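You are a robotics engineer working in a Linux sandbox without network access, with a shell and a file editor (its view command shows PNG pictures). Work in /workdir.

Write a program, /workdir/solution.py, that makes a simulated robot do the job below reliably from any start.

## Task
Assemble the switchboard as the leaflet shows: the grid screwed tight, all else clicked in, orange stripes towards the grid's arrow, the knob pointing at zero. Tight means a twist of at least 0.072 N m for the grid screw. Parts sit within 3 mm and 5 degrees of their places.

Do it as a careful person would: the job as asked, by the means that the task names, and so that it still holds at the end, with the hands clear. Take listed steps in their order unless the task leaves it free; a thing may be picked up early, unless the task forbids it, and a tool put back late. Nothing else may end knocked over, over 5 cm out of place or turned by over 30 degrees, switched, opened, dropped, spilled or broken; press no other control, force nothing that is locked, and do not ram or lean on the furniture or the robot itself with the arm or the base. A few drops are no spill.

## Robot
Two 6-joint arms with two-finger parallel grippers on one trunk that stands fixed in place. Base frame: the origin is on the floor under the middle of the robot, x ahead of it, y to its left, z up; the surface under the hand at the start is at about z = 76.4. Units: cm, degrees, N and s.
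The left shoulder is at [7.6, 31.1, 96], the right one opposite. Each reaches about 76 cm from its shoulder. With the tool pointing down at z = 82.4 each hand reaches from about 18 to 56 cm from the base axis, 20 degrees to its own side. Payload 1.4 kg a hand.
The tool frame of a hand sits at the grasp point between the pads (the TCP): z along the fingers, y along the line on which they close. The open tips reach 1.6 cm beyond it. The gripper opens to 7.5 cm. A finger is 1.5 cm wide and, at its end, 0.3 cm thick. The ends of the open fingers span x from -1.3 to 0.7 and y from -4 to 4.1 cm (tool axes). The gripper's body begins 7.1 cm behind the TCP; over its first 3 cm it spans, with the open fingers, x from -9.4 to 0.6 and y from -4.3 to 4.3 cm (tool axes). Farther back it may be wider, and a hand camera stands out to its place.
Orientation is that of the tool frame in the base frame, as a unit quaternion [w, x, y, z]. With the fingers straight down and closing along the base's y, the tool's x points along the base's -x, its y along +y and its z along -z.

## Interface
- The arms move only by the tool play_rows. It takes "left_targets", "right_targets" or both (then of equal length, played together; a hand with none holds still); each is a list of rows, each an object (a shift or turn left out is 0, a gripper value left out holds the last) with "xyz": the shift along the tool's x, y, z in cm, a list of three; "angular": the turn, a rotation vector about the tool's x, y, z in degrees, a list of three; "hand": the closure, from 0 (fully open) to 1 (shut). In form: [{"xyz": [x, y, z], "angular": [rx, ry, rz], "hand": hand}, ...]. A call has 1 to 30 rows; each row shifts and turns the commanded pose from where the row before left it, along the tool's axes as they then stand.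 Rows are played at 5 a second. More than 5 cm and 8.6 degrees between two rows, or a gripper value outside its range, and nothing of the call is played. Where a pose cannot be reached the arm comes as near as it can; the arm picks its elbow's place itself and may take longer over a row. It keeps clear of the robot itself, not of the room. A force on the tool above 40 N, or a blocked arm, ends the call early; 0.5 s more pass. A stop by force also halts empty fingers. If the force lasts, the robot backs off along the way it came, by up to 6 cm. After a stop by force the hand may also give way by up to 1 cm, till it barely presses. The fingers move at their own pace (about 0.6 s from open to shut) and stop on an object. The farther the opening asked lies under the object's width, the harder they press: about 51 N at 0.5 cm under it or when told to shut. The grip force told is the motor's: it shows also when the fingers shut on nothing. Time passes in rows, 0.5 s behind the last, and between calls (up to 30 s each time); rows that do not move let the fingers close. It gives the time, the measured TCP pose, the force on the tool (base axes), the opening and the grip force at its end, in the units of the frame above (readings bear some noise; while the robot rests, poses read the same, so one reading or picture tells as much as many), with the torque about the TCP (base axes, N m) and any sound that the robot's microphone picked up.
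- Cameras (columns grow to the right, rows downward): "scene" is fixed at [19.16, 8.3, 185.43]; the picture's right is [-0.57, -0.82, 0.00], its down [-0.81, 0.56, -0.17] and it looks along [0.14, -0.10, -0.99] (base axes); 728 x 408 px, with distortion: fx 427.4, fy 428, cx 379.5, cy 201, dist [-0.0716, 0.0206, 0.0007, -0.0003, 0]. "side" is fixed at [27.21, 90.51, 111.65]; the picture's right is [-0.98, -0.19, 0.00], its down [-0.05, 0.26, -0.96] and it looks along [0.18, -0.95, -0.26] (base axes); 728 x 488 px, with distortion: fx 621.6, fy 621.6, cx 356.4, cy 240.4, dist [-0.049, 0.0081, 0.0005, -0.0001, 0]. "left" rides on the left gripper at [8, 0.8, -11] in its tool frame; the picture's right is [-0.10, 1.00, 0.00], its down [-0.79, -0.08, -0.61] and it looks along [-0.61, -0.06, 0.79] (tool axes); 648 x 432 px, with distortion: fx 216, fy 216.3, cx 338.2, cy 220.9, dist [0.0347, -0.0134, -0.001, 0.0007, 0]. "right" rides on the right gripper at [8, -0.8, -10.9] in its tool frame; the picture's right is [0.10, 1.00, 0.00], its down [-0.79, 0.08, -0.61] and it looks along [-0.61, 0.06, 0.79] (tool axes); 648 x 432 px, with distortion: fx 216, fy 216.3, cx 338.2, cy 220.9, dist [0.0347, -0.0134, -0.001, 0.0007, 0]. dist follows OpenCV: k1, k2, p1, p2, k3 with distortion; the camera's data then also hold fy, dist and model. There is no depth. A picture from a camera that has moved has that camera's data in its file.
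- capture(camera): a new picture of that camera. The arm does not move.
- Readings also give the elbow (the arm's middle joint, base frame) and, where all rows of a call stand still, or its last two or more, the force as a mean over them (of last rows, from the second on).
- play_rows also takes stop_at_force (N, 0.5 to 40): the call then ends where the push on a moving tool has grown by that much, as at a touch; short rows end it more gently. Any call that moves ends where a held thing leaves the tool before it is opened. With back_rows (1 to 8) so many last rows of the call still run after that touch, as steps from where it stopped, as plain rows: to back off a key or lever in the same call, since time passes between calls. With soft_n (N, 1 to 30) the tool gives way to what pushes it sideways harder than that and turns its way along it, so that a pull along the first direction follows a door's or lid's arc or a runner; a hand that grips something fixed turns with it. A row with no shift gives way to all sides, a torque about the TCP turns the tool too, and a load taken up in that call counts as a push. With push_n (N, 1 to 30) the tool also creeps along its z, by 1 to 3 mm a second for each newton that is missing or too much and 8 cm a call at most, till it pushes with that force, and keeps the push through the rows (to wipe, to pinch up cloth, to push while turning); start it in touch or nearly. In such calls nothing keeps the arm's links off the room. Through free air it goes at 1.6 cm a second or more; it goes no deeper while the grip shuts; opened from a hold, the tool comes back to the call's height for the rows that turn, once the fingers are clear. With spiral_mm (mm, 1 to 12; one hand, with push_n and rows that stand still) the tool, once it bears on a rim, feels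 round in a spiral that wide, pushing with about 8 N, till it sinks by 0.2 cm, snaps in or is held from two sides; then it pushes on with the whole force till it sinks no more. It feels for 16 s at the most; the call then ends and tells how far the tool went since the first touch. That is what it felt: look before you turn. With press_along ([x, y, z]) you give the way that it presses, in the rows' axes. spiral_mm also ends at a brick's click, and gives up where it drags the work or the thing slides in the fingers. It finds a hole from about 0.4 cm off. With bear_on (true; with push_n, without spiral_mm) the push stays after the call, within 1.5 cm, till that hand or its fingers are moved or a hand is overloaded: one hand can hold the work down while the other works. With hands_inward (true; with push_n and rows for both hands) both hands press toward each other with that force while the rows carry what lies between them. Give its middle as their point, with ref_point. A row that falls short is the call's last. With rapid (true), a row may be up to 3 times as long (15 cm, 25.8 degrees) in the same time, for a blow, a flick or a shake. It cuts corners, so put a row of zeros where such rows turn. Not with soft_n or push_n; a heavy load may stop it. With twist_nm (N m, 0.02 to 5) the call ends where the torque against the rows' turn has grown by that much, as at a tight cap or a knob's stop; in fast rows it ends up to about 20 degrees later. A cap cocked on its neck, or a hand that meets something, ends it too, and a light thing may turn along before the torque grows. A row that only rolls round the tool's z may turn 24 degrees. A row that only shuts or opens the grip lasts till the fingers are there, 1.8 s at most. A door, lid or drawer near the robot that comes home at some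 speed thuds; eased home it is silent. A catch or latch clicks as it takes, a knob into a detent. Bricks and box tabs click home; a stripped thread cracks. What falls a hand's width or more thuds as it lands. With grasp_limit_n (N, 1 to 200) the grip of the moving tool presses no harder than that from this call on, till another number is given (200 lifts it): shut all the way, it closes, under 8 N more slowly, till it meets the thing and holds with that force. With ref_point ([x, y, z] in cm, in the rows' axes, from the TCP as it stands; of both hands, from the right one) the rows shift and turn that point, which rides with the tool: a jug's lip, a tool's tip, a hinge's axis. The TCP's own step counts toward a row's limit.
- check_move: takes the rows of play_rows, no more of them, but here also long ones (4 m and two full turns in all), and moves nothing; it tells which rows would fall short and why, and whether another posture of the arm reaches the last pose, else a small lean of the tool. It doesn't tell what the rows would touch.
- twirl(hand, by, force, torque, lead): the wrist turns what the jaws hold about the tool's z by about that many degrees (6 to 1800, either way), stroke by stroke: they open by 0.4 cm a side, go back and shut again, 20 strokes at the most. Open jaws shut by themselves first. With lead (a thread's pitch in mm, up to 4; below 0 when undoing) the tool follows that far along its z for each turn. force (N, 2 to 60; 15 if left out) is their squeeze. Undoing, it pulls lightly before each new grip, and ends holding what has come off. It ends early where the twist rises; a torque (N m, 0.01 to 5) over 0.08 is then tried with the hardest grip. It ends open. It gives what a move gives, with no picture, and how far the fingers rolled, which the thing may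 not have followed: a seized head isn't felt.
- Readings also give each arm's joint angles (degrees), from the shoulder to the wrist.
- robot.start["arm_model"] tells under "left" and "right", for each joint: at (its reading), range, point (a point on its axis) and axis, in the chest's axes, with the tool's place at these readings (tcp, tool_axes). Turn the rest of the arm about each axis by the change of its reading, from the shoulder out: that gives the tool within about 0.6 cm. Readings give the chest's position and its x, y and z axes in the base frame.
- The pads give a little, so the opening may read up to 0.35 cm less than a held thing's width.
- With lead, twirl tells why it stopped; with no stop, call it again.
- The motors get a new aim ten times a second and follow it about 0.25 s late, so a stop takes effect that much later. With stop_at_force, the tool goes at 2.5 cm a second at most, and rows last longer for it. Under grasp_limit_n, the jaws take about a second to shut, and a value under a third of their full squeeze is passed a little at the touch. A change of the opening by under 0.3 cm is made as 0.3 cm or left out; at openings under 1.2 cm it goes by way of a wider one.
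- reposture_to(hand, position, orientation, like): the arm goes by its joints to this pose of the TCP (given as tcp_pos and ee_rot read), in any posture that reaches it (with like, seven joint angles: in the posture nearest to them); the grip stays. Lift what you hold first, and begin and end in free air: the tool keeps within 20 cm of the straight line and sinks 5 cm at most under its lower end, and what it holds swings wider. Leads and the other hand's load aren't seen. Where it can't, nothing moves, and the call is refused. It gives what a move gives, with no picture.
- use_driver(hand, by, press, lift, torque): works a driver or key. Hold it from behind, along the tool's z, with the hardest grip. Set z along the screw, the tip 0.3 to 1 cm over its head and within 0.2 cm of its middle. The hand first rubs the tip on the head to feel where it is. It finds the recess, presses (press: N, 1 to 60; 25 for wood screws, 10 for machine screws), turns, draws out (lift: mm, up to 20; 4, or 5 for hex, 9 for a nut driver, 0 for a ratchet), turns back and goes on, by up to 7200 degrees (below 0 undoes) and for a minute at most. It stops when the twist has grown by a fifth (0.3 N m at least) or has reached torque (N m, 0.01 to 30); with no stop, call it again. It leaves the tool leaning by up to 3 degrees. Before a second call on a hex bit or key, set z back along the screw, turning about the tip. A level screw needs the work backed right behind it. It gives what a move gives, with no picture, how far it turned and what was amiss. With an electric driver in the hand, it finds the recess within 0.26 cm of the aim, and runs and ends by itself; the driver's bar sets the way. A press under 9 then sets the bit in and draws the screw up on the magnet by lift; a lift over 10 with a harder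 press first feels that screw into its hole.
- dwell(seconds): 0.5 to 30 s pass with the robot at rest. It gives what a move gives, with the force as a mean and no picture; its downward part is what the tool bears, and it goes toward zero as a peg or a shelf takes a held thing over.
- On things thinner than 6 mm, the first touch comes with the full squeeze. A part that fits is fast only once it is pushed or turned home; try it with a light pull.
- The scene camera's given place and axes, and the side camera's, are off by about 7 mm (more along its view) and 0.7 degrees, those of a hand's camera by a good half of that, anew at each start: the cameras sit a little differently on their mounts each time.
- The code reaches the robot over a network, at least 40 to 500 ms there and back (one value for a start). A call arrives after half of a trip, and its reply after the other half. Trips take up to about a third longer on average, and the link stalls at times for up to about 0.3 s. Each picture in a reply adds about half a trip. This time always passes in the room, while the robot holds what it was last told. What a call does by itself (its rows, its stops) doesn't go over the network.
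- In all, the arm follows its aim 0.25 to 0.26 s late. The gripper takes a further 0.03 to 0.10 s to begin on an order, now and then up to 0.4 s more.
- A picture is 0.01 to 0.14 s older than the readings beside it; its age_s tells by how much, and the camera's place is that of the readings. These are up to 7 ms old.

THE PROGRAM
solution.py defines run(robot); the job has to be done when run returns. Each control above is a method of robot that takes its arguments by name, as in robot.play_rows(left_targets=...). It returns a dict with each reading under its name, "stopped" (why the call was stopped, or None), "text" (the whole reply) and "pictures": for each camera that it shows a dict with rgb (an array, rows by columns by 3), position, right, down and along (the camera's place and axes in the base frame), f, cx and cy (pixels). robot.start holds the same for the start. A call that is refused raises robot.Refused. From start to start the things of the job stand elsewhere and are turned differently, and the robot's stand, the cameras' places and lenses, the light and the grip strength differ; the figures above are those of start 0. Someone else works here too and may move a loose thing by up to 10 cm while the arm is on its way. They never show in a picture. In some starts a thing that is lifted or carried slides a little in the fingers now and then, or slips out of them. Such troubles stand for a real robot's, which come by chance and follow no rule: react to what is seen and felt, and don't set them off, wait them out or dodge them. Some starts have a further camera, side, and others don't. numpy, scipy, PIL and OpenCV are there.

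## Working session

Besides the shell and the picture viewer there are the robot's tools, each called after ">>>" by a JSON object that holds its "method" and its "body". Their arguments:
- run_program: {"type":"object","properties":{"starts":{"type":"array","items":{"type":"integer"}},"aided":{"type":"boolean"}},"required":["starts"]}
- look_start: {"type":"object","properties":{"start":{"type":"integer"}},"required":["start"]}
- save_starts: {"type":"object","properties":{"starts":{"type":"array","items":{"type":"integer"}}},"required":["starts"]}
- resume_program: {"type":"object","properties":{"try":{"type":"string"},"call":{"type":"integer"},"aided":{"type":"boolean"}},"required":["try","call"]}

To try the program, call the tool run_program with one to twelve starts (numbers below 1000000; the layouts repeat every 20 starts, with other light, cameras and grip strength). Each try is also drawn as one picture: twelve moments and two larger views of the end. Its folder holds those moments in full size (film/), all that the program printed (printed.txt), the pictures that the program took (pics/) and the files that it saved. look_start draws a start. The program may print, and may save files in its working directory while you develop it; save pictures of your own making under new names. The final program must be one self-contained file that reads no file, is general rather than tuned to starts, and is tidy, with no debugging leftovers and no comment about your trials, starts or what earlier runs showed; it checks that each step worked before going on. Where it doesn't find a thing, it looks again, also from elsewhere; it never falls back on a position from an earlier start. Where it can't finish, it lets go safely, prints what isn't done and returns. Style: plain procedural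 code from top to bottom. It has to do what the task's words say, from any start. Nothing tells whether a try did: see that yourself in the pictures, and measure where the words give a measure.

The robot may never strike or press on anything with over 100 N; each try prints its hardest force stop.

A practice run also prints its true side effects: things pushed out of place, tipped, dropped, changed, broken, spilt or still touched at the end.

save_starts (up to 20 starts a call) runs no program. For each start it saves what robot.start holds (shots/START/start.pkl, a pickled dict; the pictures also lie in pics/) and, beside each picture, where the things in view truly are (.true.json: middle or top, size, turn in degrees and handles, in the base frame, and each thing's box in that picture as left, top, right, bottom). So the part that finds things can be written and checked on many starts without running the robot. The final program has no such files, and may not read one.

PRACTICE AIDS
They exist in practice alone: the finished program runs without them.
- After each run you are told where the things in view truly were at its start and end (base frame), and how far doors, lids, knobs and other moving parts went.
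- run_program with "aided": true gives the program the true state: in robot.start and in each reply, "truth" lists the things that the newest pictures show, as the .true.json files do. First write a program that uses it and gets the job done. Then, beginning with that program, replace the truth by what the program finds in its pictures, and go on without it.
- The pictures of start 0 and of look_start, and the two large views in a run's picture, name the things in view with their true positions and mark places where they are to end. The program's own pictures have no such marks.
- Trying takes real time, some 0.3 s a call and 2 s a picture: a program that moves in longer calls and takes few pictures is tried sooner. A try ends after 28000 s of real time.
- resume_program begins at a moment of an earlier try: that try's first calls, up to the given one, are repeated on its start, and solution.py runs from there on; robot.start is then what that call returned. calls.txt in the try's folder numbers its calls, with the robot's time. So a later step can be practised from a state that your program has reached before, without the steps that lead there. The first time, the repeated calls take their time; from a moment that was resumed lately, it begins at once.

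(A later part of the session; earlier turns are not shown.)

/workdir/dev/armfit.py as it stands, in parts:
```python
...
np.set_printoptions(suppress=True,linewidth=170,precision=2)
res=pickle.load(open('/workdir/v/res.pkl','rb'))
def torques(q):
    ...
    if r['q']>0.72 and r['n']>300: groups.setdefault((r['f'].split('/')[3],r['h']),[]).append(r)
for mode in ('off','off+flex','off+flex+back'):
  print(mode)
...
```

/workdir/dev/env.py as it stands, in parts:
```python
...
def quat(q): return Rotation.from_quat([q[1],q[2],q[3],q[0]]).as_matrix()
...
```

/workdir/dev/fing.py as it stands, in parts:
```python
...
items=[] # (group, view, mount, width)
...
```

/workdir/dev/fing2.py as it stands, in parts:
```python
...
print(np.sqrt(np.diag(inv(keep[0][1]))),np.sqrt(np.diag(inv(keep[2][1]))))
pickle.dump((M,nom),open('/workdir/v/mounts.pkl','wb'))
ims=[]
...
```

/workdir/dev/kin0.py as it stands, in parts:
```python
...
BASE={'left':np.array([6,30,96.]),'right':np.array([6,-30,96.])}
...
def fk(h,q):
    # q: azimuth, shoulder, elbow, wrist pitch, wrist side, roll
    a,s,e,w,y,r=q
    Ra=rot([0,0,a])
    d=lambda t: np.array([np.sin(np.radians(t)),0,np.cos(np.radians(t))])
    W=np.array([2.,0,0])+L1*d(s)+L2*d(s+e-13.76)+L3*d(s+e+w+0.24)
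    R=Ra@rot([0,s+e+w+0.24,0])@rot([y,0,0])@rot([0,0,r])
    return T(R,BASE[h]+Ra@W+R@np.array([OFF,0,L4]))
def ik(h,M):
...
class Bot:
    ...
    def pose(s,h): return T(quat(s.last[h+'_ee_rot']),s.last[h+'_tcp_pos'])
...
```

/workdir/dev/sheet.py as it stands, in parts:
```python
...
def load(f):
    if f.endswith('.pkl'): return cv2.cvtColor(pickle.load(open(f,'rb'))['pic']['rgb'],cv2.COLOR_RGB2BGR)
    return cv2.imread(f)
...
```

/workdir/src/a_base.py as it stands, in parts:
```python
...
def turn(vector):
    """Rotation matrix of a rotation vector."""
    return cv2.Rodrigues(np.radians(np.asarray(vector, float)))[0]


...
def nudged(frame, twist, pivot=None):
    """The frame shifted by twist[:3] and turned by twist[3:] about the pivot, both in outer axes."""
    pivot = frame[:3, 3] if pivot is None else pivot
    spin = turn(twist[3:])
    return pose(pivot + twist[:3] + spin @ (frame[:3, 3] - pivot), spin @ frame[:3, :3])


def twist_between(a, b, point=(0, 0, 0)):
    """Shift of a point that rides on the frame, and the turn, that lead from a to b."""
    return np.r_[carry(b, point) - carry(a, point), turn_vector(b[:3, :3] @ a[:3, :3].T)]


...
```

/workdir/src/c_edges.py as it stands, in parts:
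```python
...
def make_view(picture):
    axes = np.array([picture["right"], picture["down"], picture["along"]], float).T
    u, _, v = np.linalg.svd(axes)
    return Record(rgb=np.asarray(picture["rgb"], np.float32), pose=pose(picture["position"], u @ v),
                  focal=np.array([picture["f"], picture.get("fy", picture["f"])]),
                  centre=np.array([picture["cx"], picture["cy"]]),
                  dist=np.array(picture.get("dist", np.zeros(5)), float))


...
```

View /workdir/v/t.png

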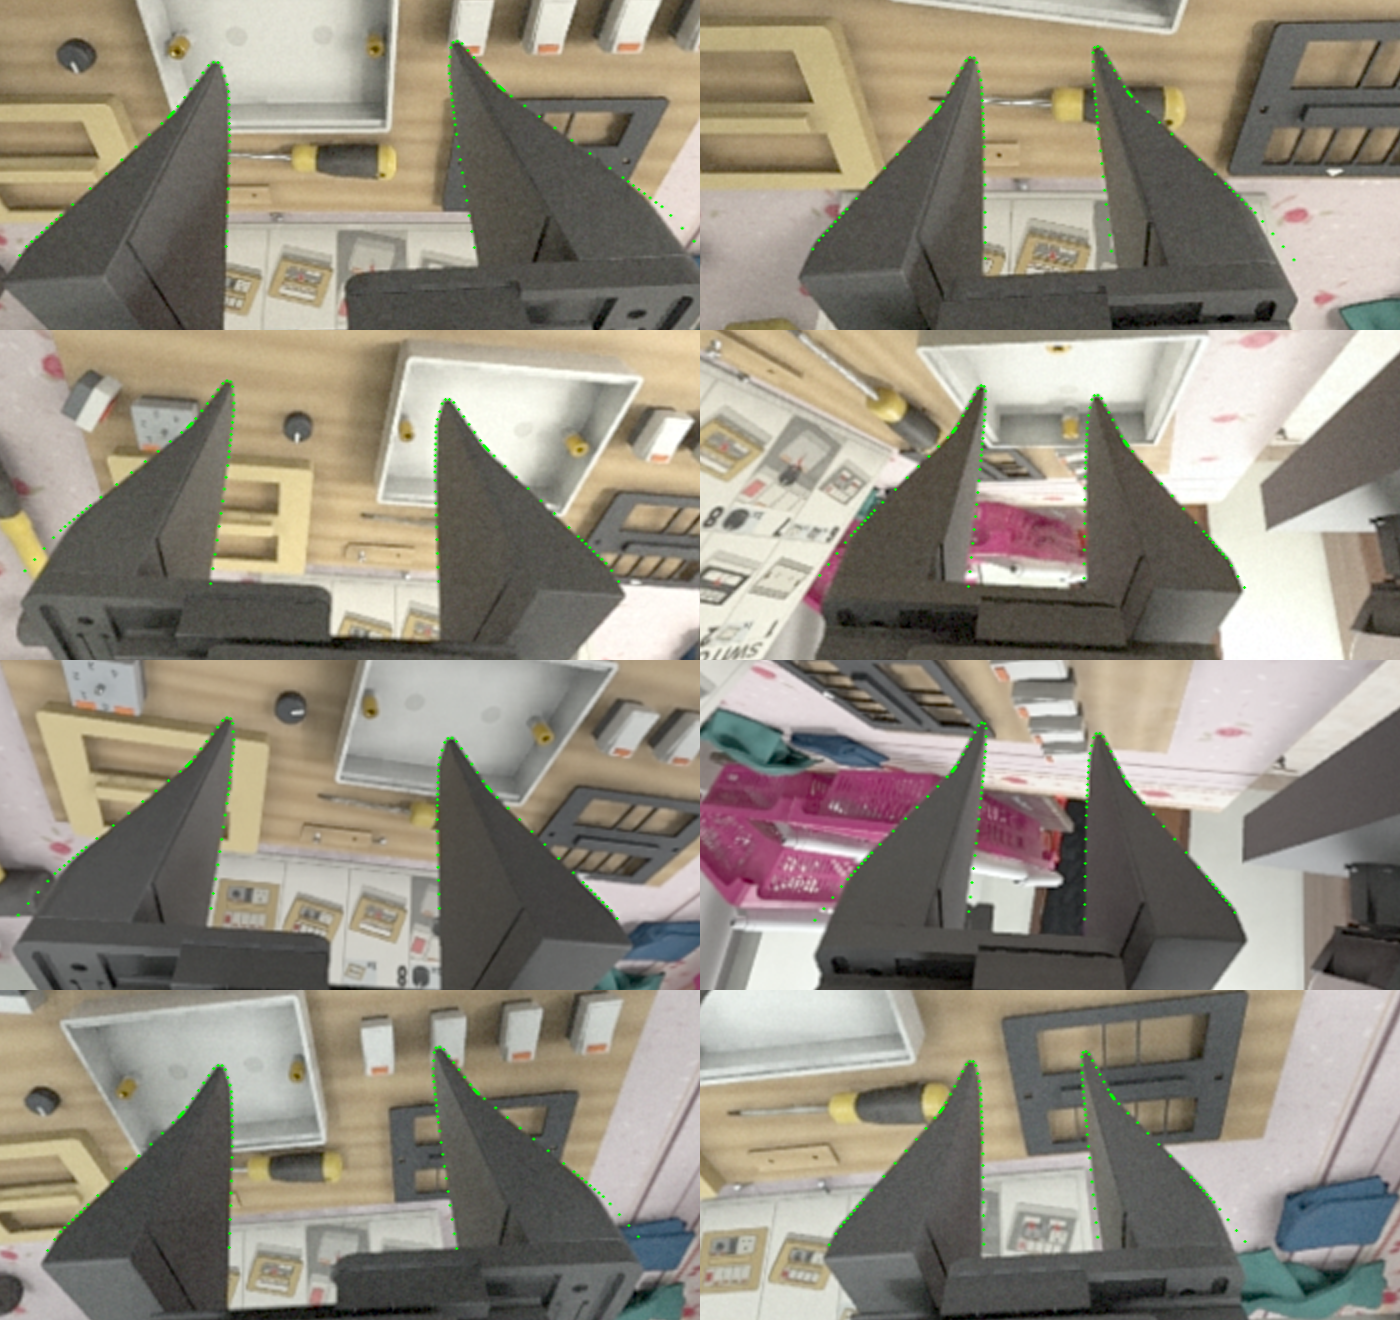

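```bash
cd /workdir && cat > dev/armfit2.py <<'E'
from env import *
import kin0
from scipy.optimize import least_squares
np.set_printoptions(suppress=True,linewidth=190,precision=2)
res=pickle.load(open('/workdir/v/res.pkl','rb')); M,nom=pickle.load(open('/workdir/v/mounts.pkl','rb'))
# noise of readings
e1=[];e2=[];e3=[]
for r in res:
    d=pickle.load(open(r['f'],'rb')); v=make_view(d['pic']); r['given']=v.pose
    e1.append(twist_between(r['tool'],v.pose@inv(nom[r['h']])))
    q=kin0.ik(r['h'],r['tool']); r['q6']=kin0.ik(r['h'],v.pose@inv(nom[r['h']]))
    if q is not None and r['q6'] is not None: e2.append(np.r_[q,r['q6']]); e3.append(r['read'][r['h']+'_joint angles'])
print('tool vs cam',np.std(e1,0),np.median(np.abs(e1),0))
e2=np.array(e2);e3=np.array(e3); print(e2[:3],e3[:3]); print(res[0]['read'], pickle.load(open(res[0]['f'],'rb'))['pic']['position'])
def torques(q):
    a,s,e,w,y,r=q; S=lambda t:np.sin(np.radians(t))
    M=kin0.fk('left',[0,s,e,w,y,r]); g=(M@[-4.39,0,-11,1])[:3]-kin0.BASE['left']
    x2=2; x3=x2+26.4*S(s); x4=x3+25.22*S(s+e-13.76); W=(M@[-4.39,0,-16.65,1])[:3]-kin0.BASE['left']
    ms=[(1.47,(x2+x3)/2),(0.98,(x3+x4)/2),(0.47,(x4+W[0])/2),(0.4,W[0]),(0.8,g[0])]
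    t2=sum(m*(x-x2) for m,x in ms); t3=sum(m*(x-x3) for m,x in ms[1:]); t4=sum(m*(x-x4) for m,x in ms[2:])
    ax=turn((0,s+e+w,0))[:,0]; t5=np.cross(g-W,[0,0,-0.8])@ax
    return np.array([0,t2,t3,t4,t5,0])*0.0981
groups={}
for r in res:
    if r['q']>0.72 and r['n']>300 and r['q6'] is not None and '006' in r['f']: groups.setdefault((r['s'],r['h']),[]).append(r)
for mode in ('off','off+base','off+tool','off+flex','off+back','off+flex+back+base'):
  print(mode)
  for (run,h),R in groups.items():
    if len(R)<9: continue
    Q=[r['q6'] for r in R]; TQ=[torques(q) for q in Q]; mount=nudged(nom[h],M[run,h])
    dirs=[np.zeros(6)]+[np.tanh((Q[i]-Q[i-1])/2) for i in range(1,len(Q))]
    def resid(x,raw=False):
        out=[]
        for r,q,t,dr in zip(R,Q,TQ,dirs):
            T=nudged(kin0.fk(h,q+x[:6]+x[12:18]*t+x[18:24]*dr),x[24:30],kin0.BASE[h])@nudged(np.eye(4),x[6:12])
            e=twist_between(T,r['pose']@inv(mount))
            out.append(e if raw else np.linalg.solve(np.linalg.cholesky(r['cov']+np.diag([.06**2]*3+[.15**2]*3)),e))
        if raw: return np.array(out)
        o=lambda k:1 if k in mode else 1e-4
        pr=np.r_[[3]*6,[.5*o('tool')]*6,[o('flex')]*6,[o('back')]*6,[.5*o('base')]*6]
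        return np.r_[np.concatenate(out),x/pr]
    x=least_squares(resid,np.zeros(30),loss='soft_l1').x; e=resid(x,True)
    print(run,h[0],len(R),'off',x[:6],*[(k,x[i:i+6]).__repr__().replace('array','') for k,i in(('tool',6),('flex',12),('back',18),('base',24)) if k in mode and len(mode)<12],'rms',np.sqrt((e**2).mean(0)))
E
cd dev && time python3 armfit2.py
```

```text
tool vs cam [0.06 0.05 0.04 0.08 0.08 0.09] [0.04 0.03 0.02 0.05 0.06 0.05]
[[-18.58  18.04 101.68  59.78  -0.33 -18.58 -18.5   17.99 101.79  59.77  -0.26 -18.55]
 [-18.5   39.29  78.93  61.22  -0.11 -18.61 -18.47  39.39  78.73  61.27  -0.03 -18.56]
 [-16.31  52.84  62.38  65.04  -0.09 -16.08 -16.17  52.88  62.22  65.03   0.2  -16.1 ]] [[ 18.5  18.1   0.  101.6  60.1  90.3  18.6]
 [ 18.5  39.4   0.   78.7  61.6  90.1  18.6]
 [ 16.3  53.    0.   62.1  65.5  90.   16.1]]
{'stopped': None, 'text': "time: 3.6\nleft_tcp_pos: [34.37, 19.09, 90.1]\nleft_ee_rot: [0.003, 0.0, 1.0, 0.002]\nleft_ft_force: [-0.1, -0.5, 0.8]\nleft_torque: [0.0, 0.01, 0.0]\nleft_width: 7.5\nleft_grip_force: 0.0\nleft_joint angles: [18.5, 18.1, 0.0, 101.6, 60.1, 90.3, 18.6]\nleft_elbow: [15.7, 26.79, 121.1]\nright_tcp_pos: [27.99, -39.98, 98.0]\nright_ee_rot: [-0.001, 0.002, 1.0, -0.002]\nright_ft_force: [-0.1, -0.2, 0.5]\nright_torque: [-0.02, -0.03, -0.01]\nright_width: 7.5\nright_grip_force: 0.1\nright_joint angles: [-20.6, 2.3, 0.0, 102.3, 75.4, 90.2, -20.5]\nright_elbow: [8.79, -31.09, 122.38]\nleft joints allow a turn about the tool's z of: [140.0, -100.0]\nchest position: [-0.01, -0.01, 95.99]\nchest axes: [[1.0, 0.0, 0.0], [0.0, 1.0, 0.0], [0.0, 0.0, 1.0]]", 'time': 3.6, 'left_tcp_pos': [34.37, 19.09, 90.1], 'left_ee_rot': [0.003, 0.0, 1.0, 0.002], 'left_ft_force': [-0.1, -0.5, 0.8], 'left_torque': [0.0, 0.01, 0.0], 'left_width':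 7.5, 'left_grip_force': 0.0, 'left_joint angles': [18.5, 18.1, 0.0, 101.6, 60.1, 90.3, 18.6], 'left_elbow': [15.7, 26.79, 121.1], 'right_tcp_pos': [27.99, -39.98, 98.0], 'right_ee_rot': [-0.001, 0.002, 1.0, -0.002], 'right_ft_force': [-0.1, -0.2, 0.5], 'right_torque': [-0.02, -0.03, -0.01], 'right_width': 7.5, 'right_grip_force': 0.1, 'right_joint angles': [-20.6, 2.3, 0.0, 102.3, 75.4, 90.2, -20.5], 'right_elbow': [8.79, -31.09, 122.38], "left joints allow a turn about the tool's z of": [140.0, -100.0], 'chest position': [-0.01, -0.01, 95.99], 'chest axes': [[1.0, 0.0, 0.0], [0.0, 1.0, 0.0], [0.0, 0.0, 1.0]]} [ 26.27  19.86 100.93]
off
1 r 11 off [-1.07  0.64 -0.98  1.75 -1.4  -1.04] rms [0.08 0.25 0.11 0.37 0.19 0.17]
1 l 12 off [ 1.67  0.07 -0.35  0.89  2.92 -2.44] rms [0.12 0.13 0.05 0.32 0.29 0.13]
10 r 20 off [-0.85 -0.82  0.71 -0.45 -2.67 -4.09] rms [0.1  0.08 0.15 0.22 0.23 0.14]
10 l 12 off [-0.46 -1.14  1.65 -1.51 -0.38  1.19] rms [0.11 0.2  0.12 0.22 0.18 0.15]
16 r 14 off [-0.41 -2.77  2.74 -2.61 -0.64  0.32] rms [0.19 0.25 0.27 0.43 0.24 0.29]
16 l 12 off [ 0.51  1.71 -2.28  2.62 -0.31  2.77] rms [0.22 0.19 0.12 0.25 0.39 0.34]
19 r 14 off [-0.76  0.81 -0.99  1.53 -1.18 -3.43] rms [0.08 0.22 0.08 0.21 0.26 0.19]
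19 l 12 off [ 0.07  0.27 -0.75  1.15 -0.58 -0.71] rms [0.15 0.13 0.08 0.2  0.26 0.12]
5 r 15 off [-0.25 -3.19  4.12 -4.42 -1.5  -5.45] rms [0.27 0.19 0.39 0.35 0.2  0.2 ]
5 l 12 off [-1.02 -1.26  1.81 -1.92 -2.32 -2.5 ] rms [0.1  0.11 0.16 0.17 0.19 0.16]
8 r 18 off [ 0.01  0.16 -0.54  0.95 -0.17 -1.76] rms [0.05 0.27 0.09 0.37 0.22 0.15]
8 l 12 off [ 0.47  0.81 -1.31  1.67 -0.   -0.15] rms [0.12 0.15 0.05 0.28 0.32 0.18]
off+base
1 r 11 off [-0.55  1.04  0.77  0.8  -1.91 -0.52] ('base', ([ 0.6 , -0.2 ,  0.18, -0.11, -1.32, -0.02])) rms [0.06 0.09 0.02 0.19 0.13 0.14]
1 l 12 off [ 0.85  0.4   1.09  0.06  3.1  -3.23] ('base', ([ 0.43,  0.59,  0.15,  0.14, -1.03,  0.02])) rms [0.08 0.07 0.03 0.1  0.22 0.1 ]
10 r 20 off [-0.73  1.1   0.54 -1.37 -2.85 -3.95] ('base', ([-0.31, -0.07,  0.49, -0.23, -0.91, -0.02])) rms [0.06 0.08 0.04 0.14 0.15 0.15]
10 l 12 off [ 0.04  0.82  0.3  -1.49  0.05  1.63] ('base', ([-0.57, -0.06,  0.31, -0.06, -0.85,  0.  ])) rms [0.09 0.16 0.04 0.17 0.19 0.15]
16 r 14 off [-0.53  1.47  0.07 -2.75 -0.92  0.28] ('base', ([-1.23,  0.05,  0.39, -0.17, -1.5 , -0.02])) rms [0.1  0.12 0.08 0.21 0.2  0.27]
16 l 12 off [-0.25  0.82  0.97  1.06  0.57  2.15] ('base', ([ 1.13,  0.19,  0.29,  0.42, -1.15, -0.01])) rms [0.12 0.1  0.04 0.17 0.28 0.15]
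19 r 14 off [-0.38  0.86  0.39  0.75 -1.64 -3.01] ('base', ([ 0.47, -0.06,  0.17, -0.2 , -0.84, -0.01])) rms [0.09 0.12 0.05 0.13 0.2  0.13]
19 l 12 off [-0.14  0.88  0.55  0.29 -0.41 -0.95] ('base', ([ 0.39,  0.12,  0.31,  0.06, -0.99, -0.  ])) rms [0.09 0.1  0.06 0.08 0.24 0.13]
5 r 15 off [-0.41  0.65  1.25 -4.23 -1.35 -5.62] ('base', ([-1.23,  0.27,  0.45,  0.05, -1.23, -0.01])) rms [0.08 0.08 0.06 0.2  0.16 0.17]
5 l 12 off [-0.65  0.59  0.86 -2.12 -1.66 -2.31] ('base', ([-0.47,  0.08,  0.32,  0.04, -1.05, -0.02])) rms [0.06 0.09 0.04 0.12 0.14 0.13]
8 r 18 off [-0.08  1.06  0.75 -0.04 -0.07 -1.83] ('base', ([ 0.34,  0.07,  0.32, -0.15, -1.18, -0.  ])) rms [0.06 0.13 0.05 0.14 0.2  0.14]
8 l 12 off [ 0.18  1.38 -0.    0.9   0.34 -0.45] ('base', ([ 0.35,  0.15,  0.18, -0.28, -1.07,  0.  ])) rms [0.11 0.15 0.03 0.2  0.27 0.14]
off+tool
1 r 11 off [-1.    0.74 -0.87  1.46 -1.31 -0.94] ('tool', ([ 0.08, -0.03, -0.12, -0.13,  0.11, -0.02])) rms [0.08 0.21 0.11 0.37 0.18 0.16]
1 l 12 off [ 1.65  0.11 -0.17  0.54  2.52 -2.42] ('tool', ([-0.01, -0.12, -0.1 ,  0.52, -0.02, -0.04])) rms [0.08 0.11 0.07 0.29 0.17 0.12]
10 r 20 off [-0.78 -0.12  1.24 -1.71 -2.67 -3.96] ('tool', ([-0.03,  0.  , -0.63,  0.03, -0.01, -0.07])) rms [0.07 0.09 0.04 0.23 0.21 0.14]
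10 l 12 off [-0.33 -0.38  1.46 -1.84 -0.32  1.25] ('tool', ([ 0.04,  0.01, -0.55,  0.17, -0.32,  0.03])) rms [0.1  0.1  0.08 0.15 0.17 0.14]
16 r 14 off [-0.41 -1.66  3.54 -4.69 -0.78  0.35] ('tool', ([-0.01, -0.  , -0.9 ,  0.02,  0.31,  0.01])) rms [0.14 0.31 0.13 0.37 0.25 0.27]
16 l 12 off [ 0.47  1.95 -1.21  1.39 -0.52  2.71] ('tool', ([-0.15, -0.02, -0.62,  0.37, -0.08,  0.06])) rms [0.08 0.21 0.15 0.26 0.2  0.3 ]
19 r 14 off [-0.77  0.82 -0.96  1.37 -1.14 -3.37] ('tool', ([ 0.09, -0.01, -0.04, -0.08,  0.18, -0.06])) rms [0.05 0.2  0.08 0.23 0.24 0.19]
19 l 12 off [ 0.01  0.86 -0.69  0.68 -0.68 -0.76] ('tool', ([ 0.  ,  0.03, -0.38,  0.18, -0.18, -0.02])) rms [0.07 0.09 0.11 0.15 0.14 0.14]
5 r 15 off [-0.28 -1.52  4.91 -6.78 -1.62 -5.39] ('tool', ([-0.06, -0.  , -1.4 ,  0.12, -0.2 , -0.07])) rms [0.25 0.22 0.09 0.36 0.18 0.19]
5 l 12 off [-0.94 -0.8   1.22 -1.63 -2.2  -2.41] ('tool', ([ 0.13,  0.02, -0.14, -0.02, -0.32, -0.05])) rms [0.05 0.09 0.12 0.18 0.16 0.16]
8 r 18 off [ 0.01  0.36 -0.31  0.42 -0.32 -1.71] ('tool', ([ 0.05, -0.03, -0.23,  0.13,  0.24, -0.04])) rms [0.06 0.23 0.09 0.34 0.23 0.15]
8 l 12 off [ 0.58  1.16 -0.91  1.26 -0.03 -0.11] ('tool', ([-0.1 , -0.09, -0.45,  0.43, -0.31,  0.  ])) rms [0.09 0.12 0.04 0.14 0.19 0.16]
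off+flex
1 r 11 off [-1.09  0.91 -1.88  1.64 -1.41 -1.08] ('flex', ([-0.  , -0.03,  0.19,  0.5 ,  0.22, -0.  ])) rms [0.06 0.24 0.1  0.38 0.12 0.17]
1 l 12 off [ 1.68  0.44 -0.38  0.85  2.94 -2.43] ('flex', ([-0.  , -0.03, -0.01,  0.41, -0.86, -0.  ])) rms [0.09 0.13 0.05 0.33 0.25 0.12]
10 r 20 off [-0.85 -1.46  0.22 -0.54 -2.74 -4.09] ('flex', ([-0.  ,  0.06,  0.13,  0.24,  2.43,  0.  ])) rms [0.06 0.08 0.05 0.18 0.21 0.15]
10 l 12 off [-0.44 -2.7   1.38 -1.62 -0.43  1.23] ('flex', ([-0.  ,  0.13,  0.06,  0.3 ,  1.14,  0.  ])) rms [0.1  0.16 0.06 0.25 0.15 0.15]
16 r 14 off [-0.44 -3.93  1.36 -2.51 -0.7   0.3 ] ('flex', ([ 0.  ,  0.14,  0.3 , -0.17,  0.59, -0.  ])) rms [0.09 0.26 0.1  0.43 0.36 0.28]
16 l 12 off [ 0.46  2.09 -3.83  2.68 -0.4   2.74] ('flex', ([-0.  , -0.05,  0.29,  0.62, -0.78,  0.  ])) rms [0.15 0.18 0.09 0.24 0.22 0.34]
19 r 14 off [-0.83  0.87 -1.6   1.36 -1.22 -3.49] ('flex', ([ 0.  , -0.02,  0.15,  0.35,  0.53, -0.  ])) rms [0.06 0.23 0.07 0.25 0.17 0.19]
19 l 12 off [ 0.07  0.66 -0.92  1.13 -0.56 -0.72] ('flex', ([ 0.  , -0.03, -0.  ,  0.66,  0.81, -0.  ])) rms [0.08 0.11 0.07 0.2  0.3  0.13]
5 r 15 off [-0.26 -4.34  2.2  -4.19 -1.42 -5.45] ('flex', ([-0.  ,  0.1 ,  0.41, -0.36, -0.27, -0.  ])) rms [0.15 0.21 0.23 0.39 0.44 0.18]
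5 l 12 off [-1.   -2.48  0.9  -1.98 -2.31 -2.5 ] ('flex', ([-0.  ,  0.09,  0.2 ,  0.04,  0.39, -0.  ])) rms [0.09 0.08 0.07 0.15 0.24 0.15]
8 r 18 off [ 0.01  0.17 -0.08  0.91 -0.31 -1.8 ] ('flex', ([ 0.  ,  0.  , -0.1 ,  0.49,  5.74, -0.  ])) rms [0.04 0.23 0.08 0.28 0.2  0.16]
8 l 12 off [ 0.49  0.45 -1.6   1.46 -0.02 -0.1 ] ('flex', ([ 0.  ,  0.03,  0.06,  0.83,  0.08, -0.  ])) rms [0.08 0.15 0.05 0.31 0.25 0.17]
off+back
1 r 11 off [-0.99  0.65 -1.05  1.82 -1.37 -0.96] ('back', ([-0.11,  0.09,  0.06, -0.16, -0.03,  0.06])) rms [0.05 0.24 0.11 0.39 0.14 0.13]
1 l 12 off [ 1.69  0.06 -0.32  0.86  2.94 -2.44] ('back', ([-0.02, -0.08, -0.07, -0.05,  0.05,  0.08])) rms [0.12 0.13 0.05 0.31 0.25 0.13]
10 r 20 off [-0.84 -0.82  0.7  -0.42 -2.67 -4.08] ('back', ([-0.07,  0.16,  0.09, -0.08, -0.06, -0.05])) rms [0.09 0.07 0.13 0.21 0.23 0.11]
10 l 12 off [-0.54 -1.12  1.51 -1.4  -0.45  1.14] ('back', ([-0.05,  0.23,  0.22,  0.03, -0.22,  0.03])) rms [0.07 0.2  0.09 0.19 0.19 0.1 ]
16 r 14 off [-0.37 -2.75  2.76 -2.65 -0.67  0.38] ('back', ([ 0.09,  0.19,  0.02, -0.16, -0.14, -0.24])) rms [0.16 0.23 0.24 0.39 0.24 0.24]
16 l 12 off [ 0.53  1.74 -2.4   2.84 -0.37  2.87] ('back', ([-0.23,  0.  ,  0.07, -0.38,  0.02,  0.01])) rms [0.11 0.12 0.12 0.24 0.32 0.25]
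19 r 14 off [-0.8   0.82 -1.02  1.57 -1.21 -3.47] ('back', ([-0.15, -0.06, -0.03, -0.13, -0.07, -0.01])) rms [0.07 0.18 0.08 0.21 0.26 0.11]
19 l 12 off [ 0.11  0.36 -0.88  1.23 -0.57 -0.69] ('back', ([-0.13, -0.04,  0.08, -0.07, -0.08, -0.06])) rms [0.13 0.09 0.06 0.19 0.27 0.12]
5 r 15 off [-0.27 -3.22  4.15 -4.48 -1.51 -5.43] ('back', ([ 0.05,  0.33,  0.29, -0.16, -0.03, -0.12])) rms [0.27 0.2  0.37 0.35 0.24 0.19]
5 l 12 off [-1.01 -1.39  2.05 -2.09 -2.34 -2.5 ] ('back', ([-0.06, -0.11, -0.23, -0.09, -0.09, -0.05])) rms [0.1  0.08 0.16 0.21 0.14 0.14]
8 r 18 off [ 0.04  0.16 -0.55  0.97 -0.19 -1.8 ] ('back', ([-0.17,  0.02,  0.03, -0.06, -0.12,  0.02])) rms [0.05 0.23 0.08 0.36 0.22 0.17]
8 l 12 off [ 0.45  0.85 -1.4   1.76 -0.12 -0.14] ('back', ([-0.12,  0.09,  0.16, -0.08, -0.23, -0.04])) rms [0.06 0.09 0.05 0.28 0.32 0.15]
off+flex+back+base
1 r 11 off [-0.5   0.08  0.4   1.18 -1.87 -0.5 ] rms [0.05 0.08 0.03 0.17 0.11 0.14]
1 l 12 off [ 0.8   0.4  -0.25  0.22  3.3  -3.32] rms [0.04 0.06 0.02 0.12 0.19 0.1 ]
10 r 20 off [-0.74  0.36 -0.02 -0.97 -2.81 -3.99] rms [0.04 0.05 0.03 0.12 0.12 0.12]
10 l 12 off [ 0.05  0.25 -1.31 -1.36  0.07  1.69] rms [0.04 0.1  0.02 0.16 0.19 0.1 ]
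16 r 14 off [-0.46  0.42 -1.04 -1.96 -0.85  0.3 ] rms [0.06 0.11 0.08 0.18 0.21 0.2 ]
16 l 12 off [-0.1   1.23 -0.2   1.62  0.37  2.31] rms [0.05 0.05 0.03 0.12 0.22 0.12]
19 r 14 off [-0.43  0.11  0.16  0.64 -1.57 -3.06] rms [0.05 0.1  0.04 0.1  0.11 0.09]
19 l 12 off [-0.13  1.85 -1.37  0.36 -0.49 -0.93] rms [0.07 0.07 0.04 0.09 0.25 0.12]
5 r 15 off [-0.48  0.26  0.08 -4.6  -1.23 -5.68] rms [0.03 0.05 0.04 0.19 0.17 0.15]
5 l 12 off [-0.65  0.03  0.33 -1.93 -1.77 -2.3 ] rms [0.05 0.05 0.03 0.11 0.15 0.08]
8 r 18 off [-0.19  0.66 -0.4   0.08  0.   -1.96] rms [0.04 0.11 0.04 0.13 0.17 0.12]
8 l 12 off [ 0.24  0.43 -1.34  1.58  0.33 -0.33] rms [0.02 0.09 0.02 0.19 0.27 0.09]
real	0m55.959s
user	0m55.184s
sys	0m0.101s
```

```bash
cd /workdir
python3 - <<'E'
import pickle,numpy as np
for s in (0,7,23):
    st=pickle.load(open(f'/workdir/shots/{s}/start.pkl','rb')); print(st['chest position'],st['chest axes'],[ (p['position'],p['f']) for k,p in st['pictures'].items() if k=='scene'])
print(st['arm_model']['left']); print(st['pictures']['left'].keys())
import json,glob
for t in json.load(open(glob.glob('/workdir/shots/0/pics/*side*.true.json')[0]))['things']: print({k:v for k,v in t.items() if k!='box'})
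E
python3 dev/sheet.py runs/006_start{1,5,10,16}/side_a.pkl -c 2 -o v/t.png
```

```text
[0.01, -0.0, 95.99] [[1.0, -0.0002, 0.0], [0.0002, 1.0, 0.0], [0.0, 0.0, 1.0]] [(array([ 19.16,   8.3 , 185.43]), 427.4)]
[0.01, 0.0, 96.0] [[1.0, -0.0002, 0.0], [0.0002, 1.0, 0.0], [0.0, 0.0, 1.0]] [(array([ 56.3 , -19.37, 217.16]), 534.8)]
[-0.01, 0.0, 96.03] [[1.0, 0.0, 0.0], [0.0, 1.0, 0.0], [0.0, 0.0, 1.0]] [(array([104.48, -11.19, 151.8 ]), 479.6)]
{'at': [29.73, 13.56, 0.0, 85.87, 80.31, 89.73, 29.53], 'range': [[-148.0, 173.0], [-88.0, 118.0], [0.0, 0.0], [2.0, 175.0], [-88.0, 88.0], [2.0, 178.0], [-118.0, 118.0]], 'point': [[6.0, 30.0, -4.09], [7.74, 29.01, 0.0], [7.74, 29.01, 0.0], [13.11, 25.94, 25.66], [34.95, 13.46, 27.57], [38.41, 11.49, 20.19], [34.99, 13.43, 16.64]], 'axis': [[0.0, 0.0, -1.0], [0.4959, 0.8684, 0.0], [0.0, 0.0, 0.0], [0.4959, 0.8684, 0.0], [0.4959, 0.8684, 0.0], [0.8684, -0.4959, 0.0045], [-0.0015, 0.0064, 1.0]], 'slides': [False, False, False, False, False, False, False], 'tcp': [30.61, 13.36, 3.53], 'tool_axes': [[-1.0, 0.0036, -0.0016], [0.0036, 1.0, -0.0064], [0.0015, -0.0064, -1.0]]}
dict_keys(['position', 'right', 'down', 'along', 'f', 'cx', 'cy', 'fy', 'dist', 'model', 'age_s', 'rgb'])
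{'name': 'surface box', 'centre': [44.5, 7.0, 79.1], 'size': [18.7, 15.5, 3.6], 'yaw': -90.0, 'tilt': 0, 'foot_top_z': [77.3, 80.9]}
{'name': 'module grid', 'centre': [58.0, 31.5, 78.8], 'size': [17.8, 14.6, 1.4], 'yaw': -90.0, 'tilt': 0, 'foot_top_z': [78.1, 79.4]}
{'name': 'grid screw', 'centre': [63.5, 2.2, 78.1], 'size': [0.9, 0.9, 1.6], 'yaw': -90.0, 'tilt': 0, 'foot_top_z': [77.3, 78.9]}
{'name': 'grid screw', 'centre': [63.5, -2.2, 78.1], 'size': [0.9, 0.9, 1.6], 'yaw': -90.0, 'tilt': 0, 'foot_top_z': [77.3, 78.9]}
{'name': 'rocker switch module', 'centre': [43.0, 22.0, 79.0], 'size': [2.5, 4.6, 3.3], 'yaw': -90.0, 'tilt': 0, 'foot_top_z': [77.3, 80.6]}
{'name': 'rocker switch module', 'centre': [43.0, 27.8, 79.0], 'size': [2.5, 4.6, 3.3], 'yaw': -90.0, 'tilt': 0, 'foot_top_z': [77.3, 80.6]}
{'name': 'rocker switch module', 'centre': [43.0, 33.6, 79.0], 'size': [2.5, 4.6, 3.3], 'yaw': -90.0, 'tilt': 0, 'foot_top_z': [77.3, 80.6]}
{'name': 'rocker switch module', 'centre': [43.0, 39.4, 79.0], 'size': [2.5, 4.6, 3.3], 'yaw': -90.0, 'tilt': 0, 'foot_top_z': [77.3, 80.6]}
{'name': 'red indicator module', 'centre': [32.1, -28.2, 78.3], 'size': [2.5, 4.6, 3.1], 'yaw': 180.0, 'tilt': 78, 'foot_top_z': [76.2, 80.4]}
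{'name': 'black fuse module', 'centre': [38.6, -22.4, 78.5], 'size': [2.5, 4.6, 3.2], 'yaw': -3.0, 'tilt': 90, 'foot_top_z': [77.3, 79.8]}
{'name': 'three-pin module', 'centre': [28.7, -17.8, 77.8], 'size': [5.1, 4.6, 2.8], 'yaw': 57.0, 'tilt': 0, 'foot_top_z': [76.4, 79.2]}
{'name': 'fan regulator module', 'centre': [46.2, -22.0, 79.1], 'size': [5.1, 4.6, 3.7], 'yaw': -90.0, 'tilt': 0, 'foot_top_z': [77.3, 81.0]}
{'name': 'regulator knob', 'centre': [46.6, -14.4, 78.1], 'size': [2.7, 2.7, 1.6], 'yaw': -170.0, 'tilt': 0, 'foot_top_z': [77.3, 78.9]}
{'name': 'face plate', 'centre': [58.5, -18.5, 78.7], 'size': [19.5, 16.3, 2.8], 'yaw': -90.0, 'tilt': 0, 'foot_top_z': [77.3, 80.0]}
{'name': 'yellow t-shirt', 'centre': [37.6, -57.8, 77.5], 'corners': [[47.9, -67.5, 76.6], [47.6, -48.4, 78.3], [28.1, -49.0, 78.2], [27.9, -66.7, 76.9]], 'top_z': 79.7, 'own_corners': [[48.6, -55.0, 77.7], [48.5, -62.5, 77.2], [40.6, -64.4, 77.3], [40.6, -51.4, 77.5]], 'lies_open': 0.29, 'neck': [48.8, -57.3, 77.3]}
{'name': 'right tool box catch', 'centre': [63.8, -57.7, 89.6], 'handles': [[63.8, -57.0, 91.3]], 'moves': 'turns', 'axis': [-1.0, 0.0, 0.0], 'pivot': [63.8, -58.3, 86.6], 'now': 0.0, 'shut_open': [0.0, 100.0]}
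```

View /workdir/v/t.png

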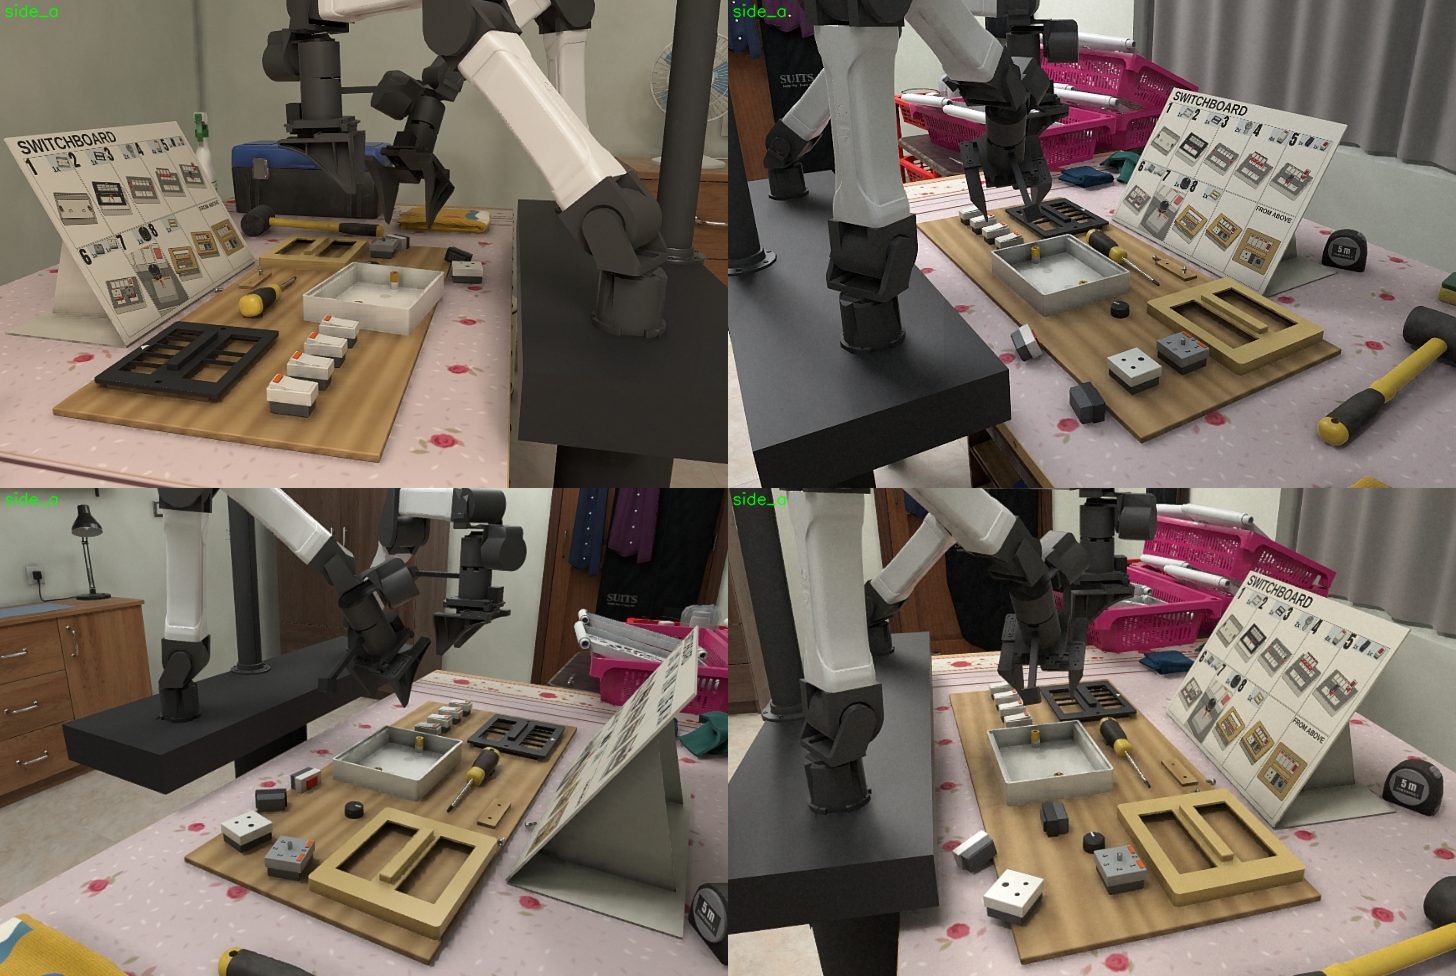

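```bash
cd /workdir && cat > dev/t5.py <<'E'
from env import *
from scipy.optimize import least_squares
np.set_printoptions(suppress=True,linewidth=190,precision=3)
M,nom=pickle.load(open('/workdir/v/mounts.pkl','rb'))
R=[]
for f in glob.glob('/workdir/runs/006_start*/[0-9]*.pkl'):
    d=pickle.load(open(f,'rb')); h=d['cam']; j=d['read'][h+'_joint angles']
    R.append((h,np.array([-j[0],j[1],j[3],j[4],90-j[5],-j[6]]),make_view(d['pic']).pose,pose(d['read'][h+'_tcp_pos'],quat(d['read'][h+'_ee_rot']))))
def fk(h,q,p):
    a,s,e,w,y,r=q; Ra=turn([0,0,a]); d=lambda t: np.array([np.sin(np.radians(t)),0,np.cos(np.radians(t))])
    t=s+e+w+p[4]
    W=np.array([p[5],0,0])+p[0]*d(s+p[8])+p[1]*d(s+e-p[3])+p[2]*d(t+p[9])
    Rr=Ra@turn([0,t,0])@turn([y,0,0])@turn([0,0,r])
    return pose(np.array([6,30 if h=='left' else -30,96.])+Ra@W+Rr@np.array([p[6],0,p[7]]),Rr)
p0=np.array([26.4,25.22,7.39,13.76,0.24,2,4.39,16.65,0,0])
def res(x,k):
    return np.array([twist_between(fk(h,q,x[:10]),t if k else c@inv(nudged(nom[h],x[10:16] if h=='left' else x[16:22]))) for h,q,c,t in R])
for fixp in (1e-4,1):
  s=least_squares(lambda x:np.r_[res(x,0).ravel()/0.04,res(x,1).ravel()/0.07,(x[:10]-p0)/fixp],np.r_[p0,np.zeros(12)],loss='soft_l1').x
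  print(s[:10],s[10:]); print(1.48*np.median(np.abs(res(s,0)),0),1.48*np.median(np.abs(res(s,1)),0))
E
cd dev; python3 t5.py
```

```text
[26.4  25.22  7.39 13.76  0.24  2.    4.39 16.65  0.   -0.  ] [ -0.023  -0.033   0.028   0.071  -0.149   0.     -3.42   -6.155   0.432  -5.358  -0.186 -45.108]
[ 0.089 11.779  0.052  4.824  0.172 64.229] [ 0.13  12.018  0.03   0.283  0.311 29.723]
[26.373 25.247  7.353 13.622 -0.009  2.009  4.543 16.537  0.058  0.14 ] [ -0.142  -0.013   0.042   0.011  -0.001   0.013 -10.073  -8.052   1.184 -10.408   0.005 -90.635]
[ 0.063 11.66   0.049  9.335  0.085  7.695] [ 0.161 11.938  0.059  0.202  0.073 29.723]
```

```bash
cd /workdir/dev; sed -i 's/np.array(\[-j\[0\],j\[1\],j\[3\],j\[4\],90-j\[5\],-j\[6\]\])/np.array([sg*j[0],j[1],j[3],j[4],sg*(j[5]-90),sg*j[6]])/; s/j=d\[.read.\]\[h+._joint angles.\]/&; sg=-1 if h=="left" else 1/' t5.py; python3 t5.py
```

```text
[26.4  25.22  7.39 13.76  0.24  2.    4.39 16.65  0.   -0.  ] [-0.023 -0.033  0.028  0.071 -0.149  0.    -0.036 -0.043  0.028  0.041 -0.178 -0.03 ]
[0.11  0.079 0.041 0.145 0.197 0.075] [0.13  0.05  0.03  0.124 0.318 0.063]
[26.401 25.24   7.388 13.767 -0.01   1.995  4.41  16.632  0.028  0.03 ] [ 0.012 -0.014  0.002  0.011 -0.001  0.013 -0.014 -0.016  0.001 -0.022 -0.002 -0.017]
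[0.065 0.052 0.038 0.065 0.094 0.073] [0.03  0.027 0.026 0.053 0.069 0.063]
```

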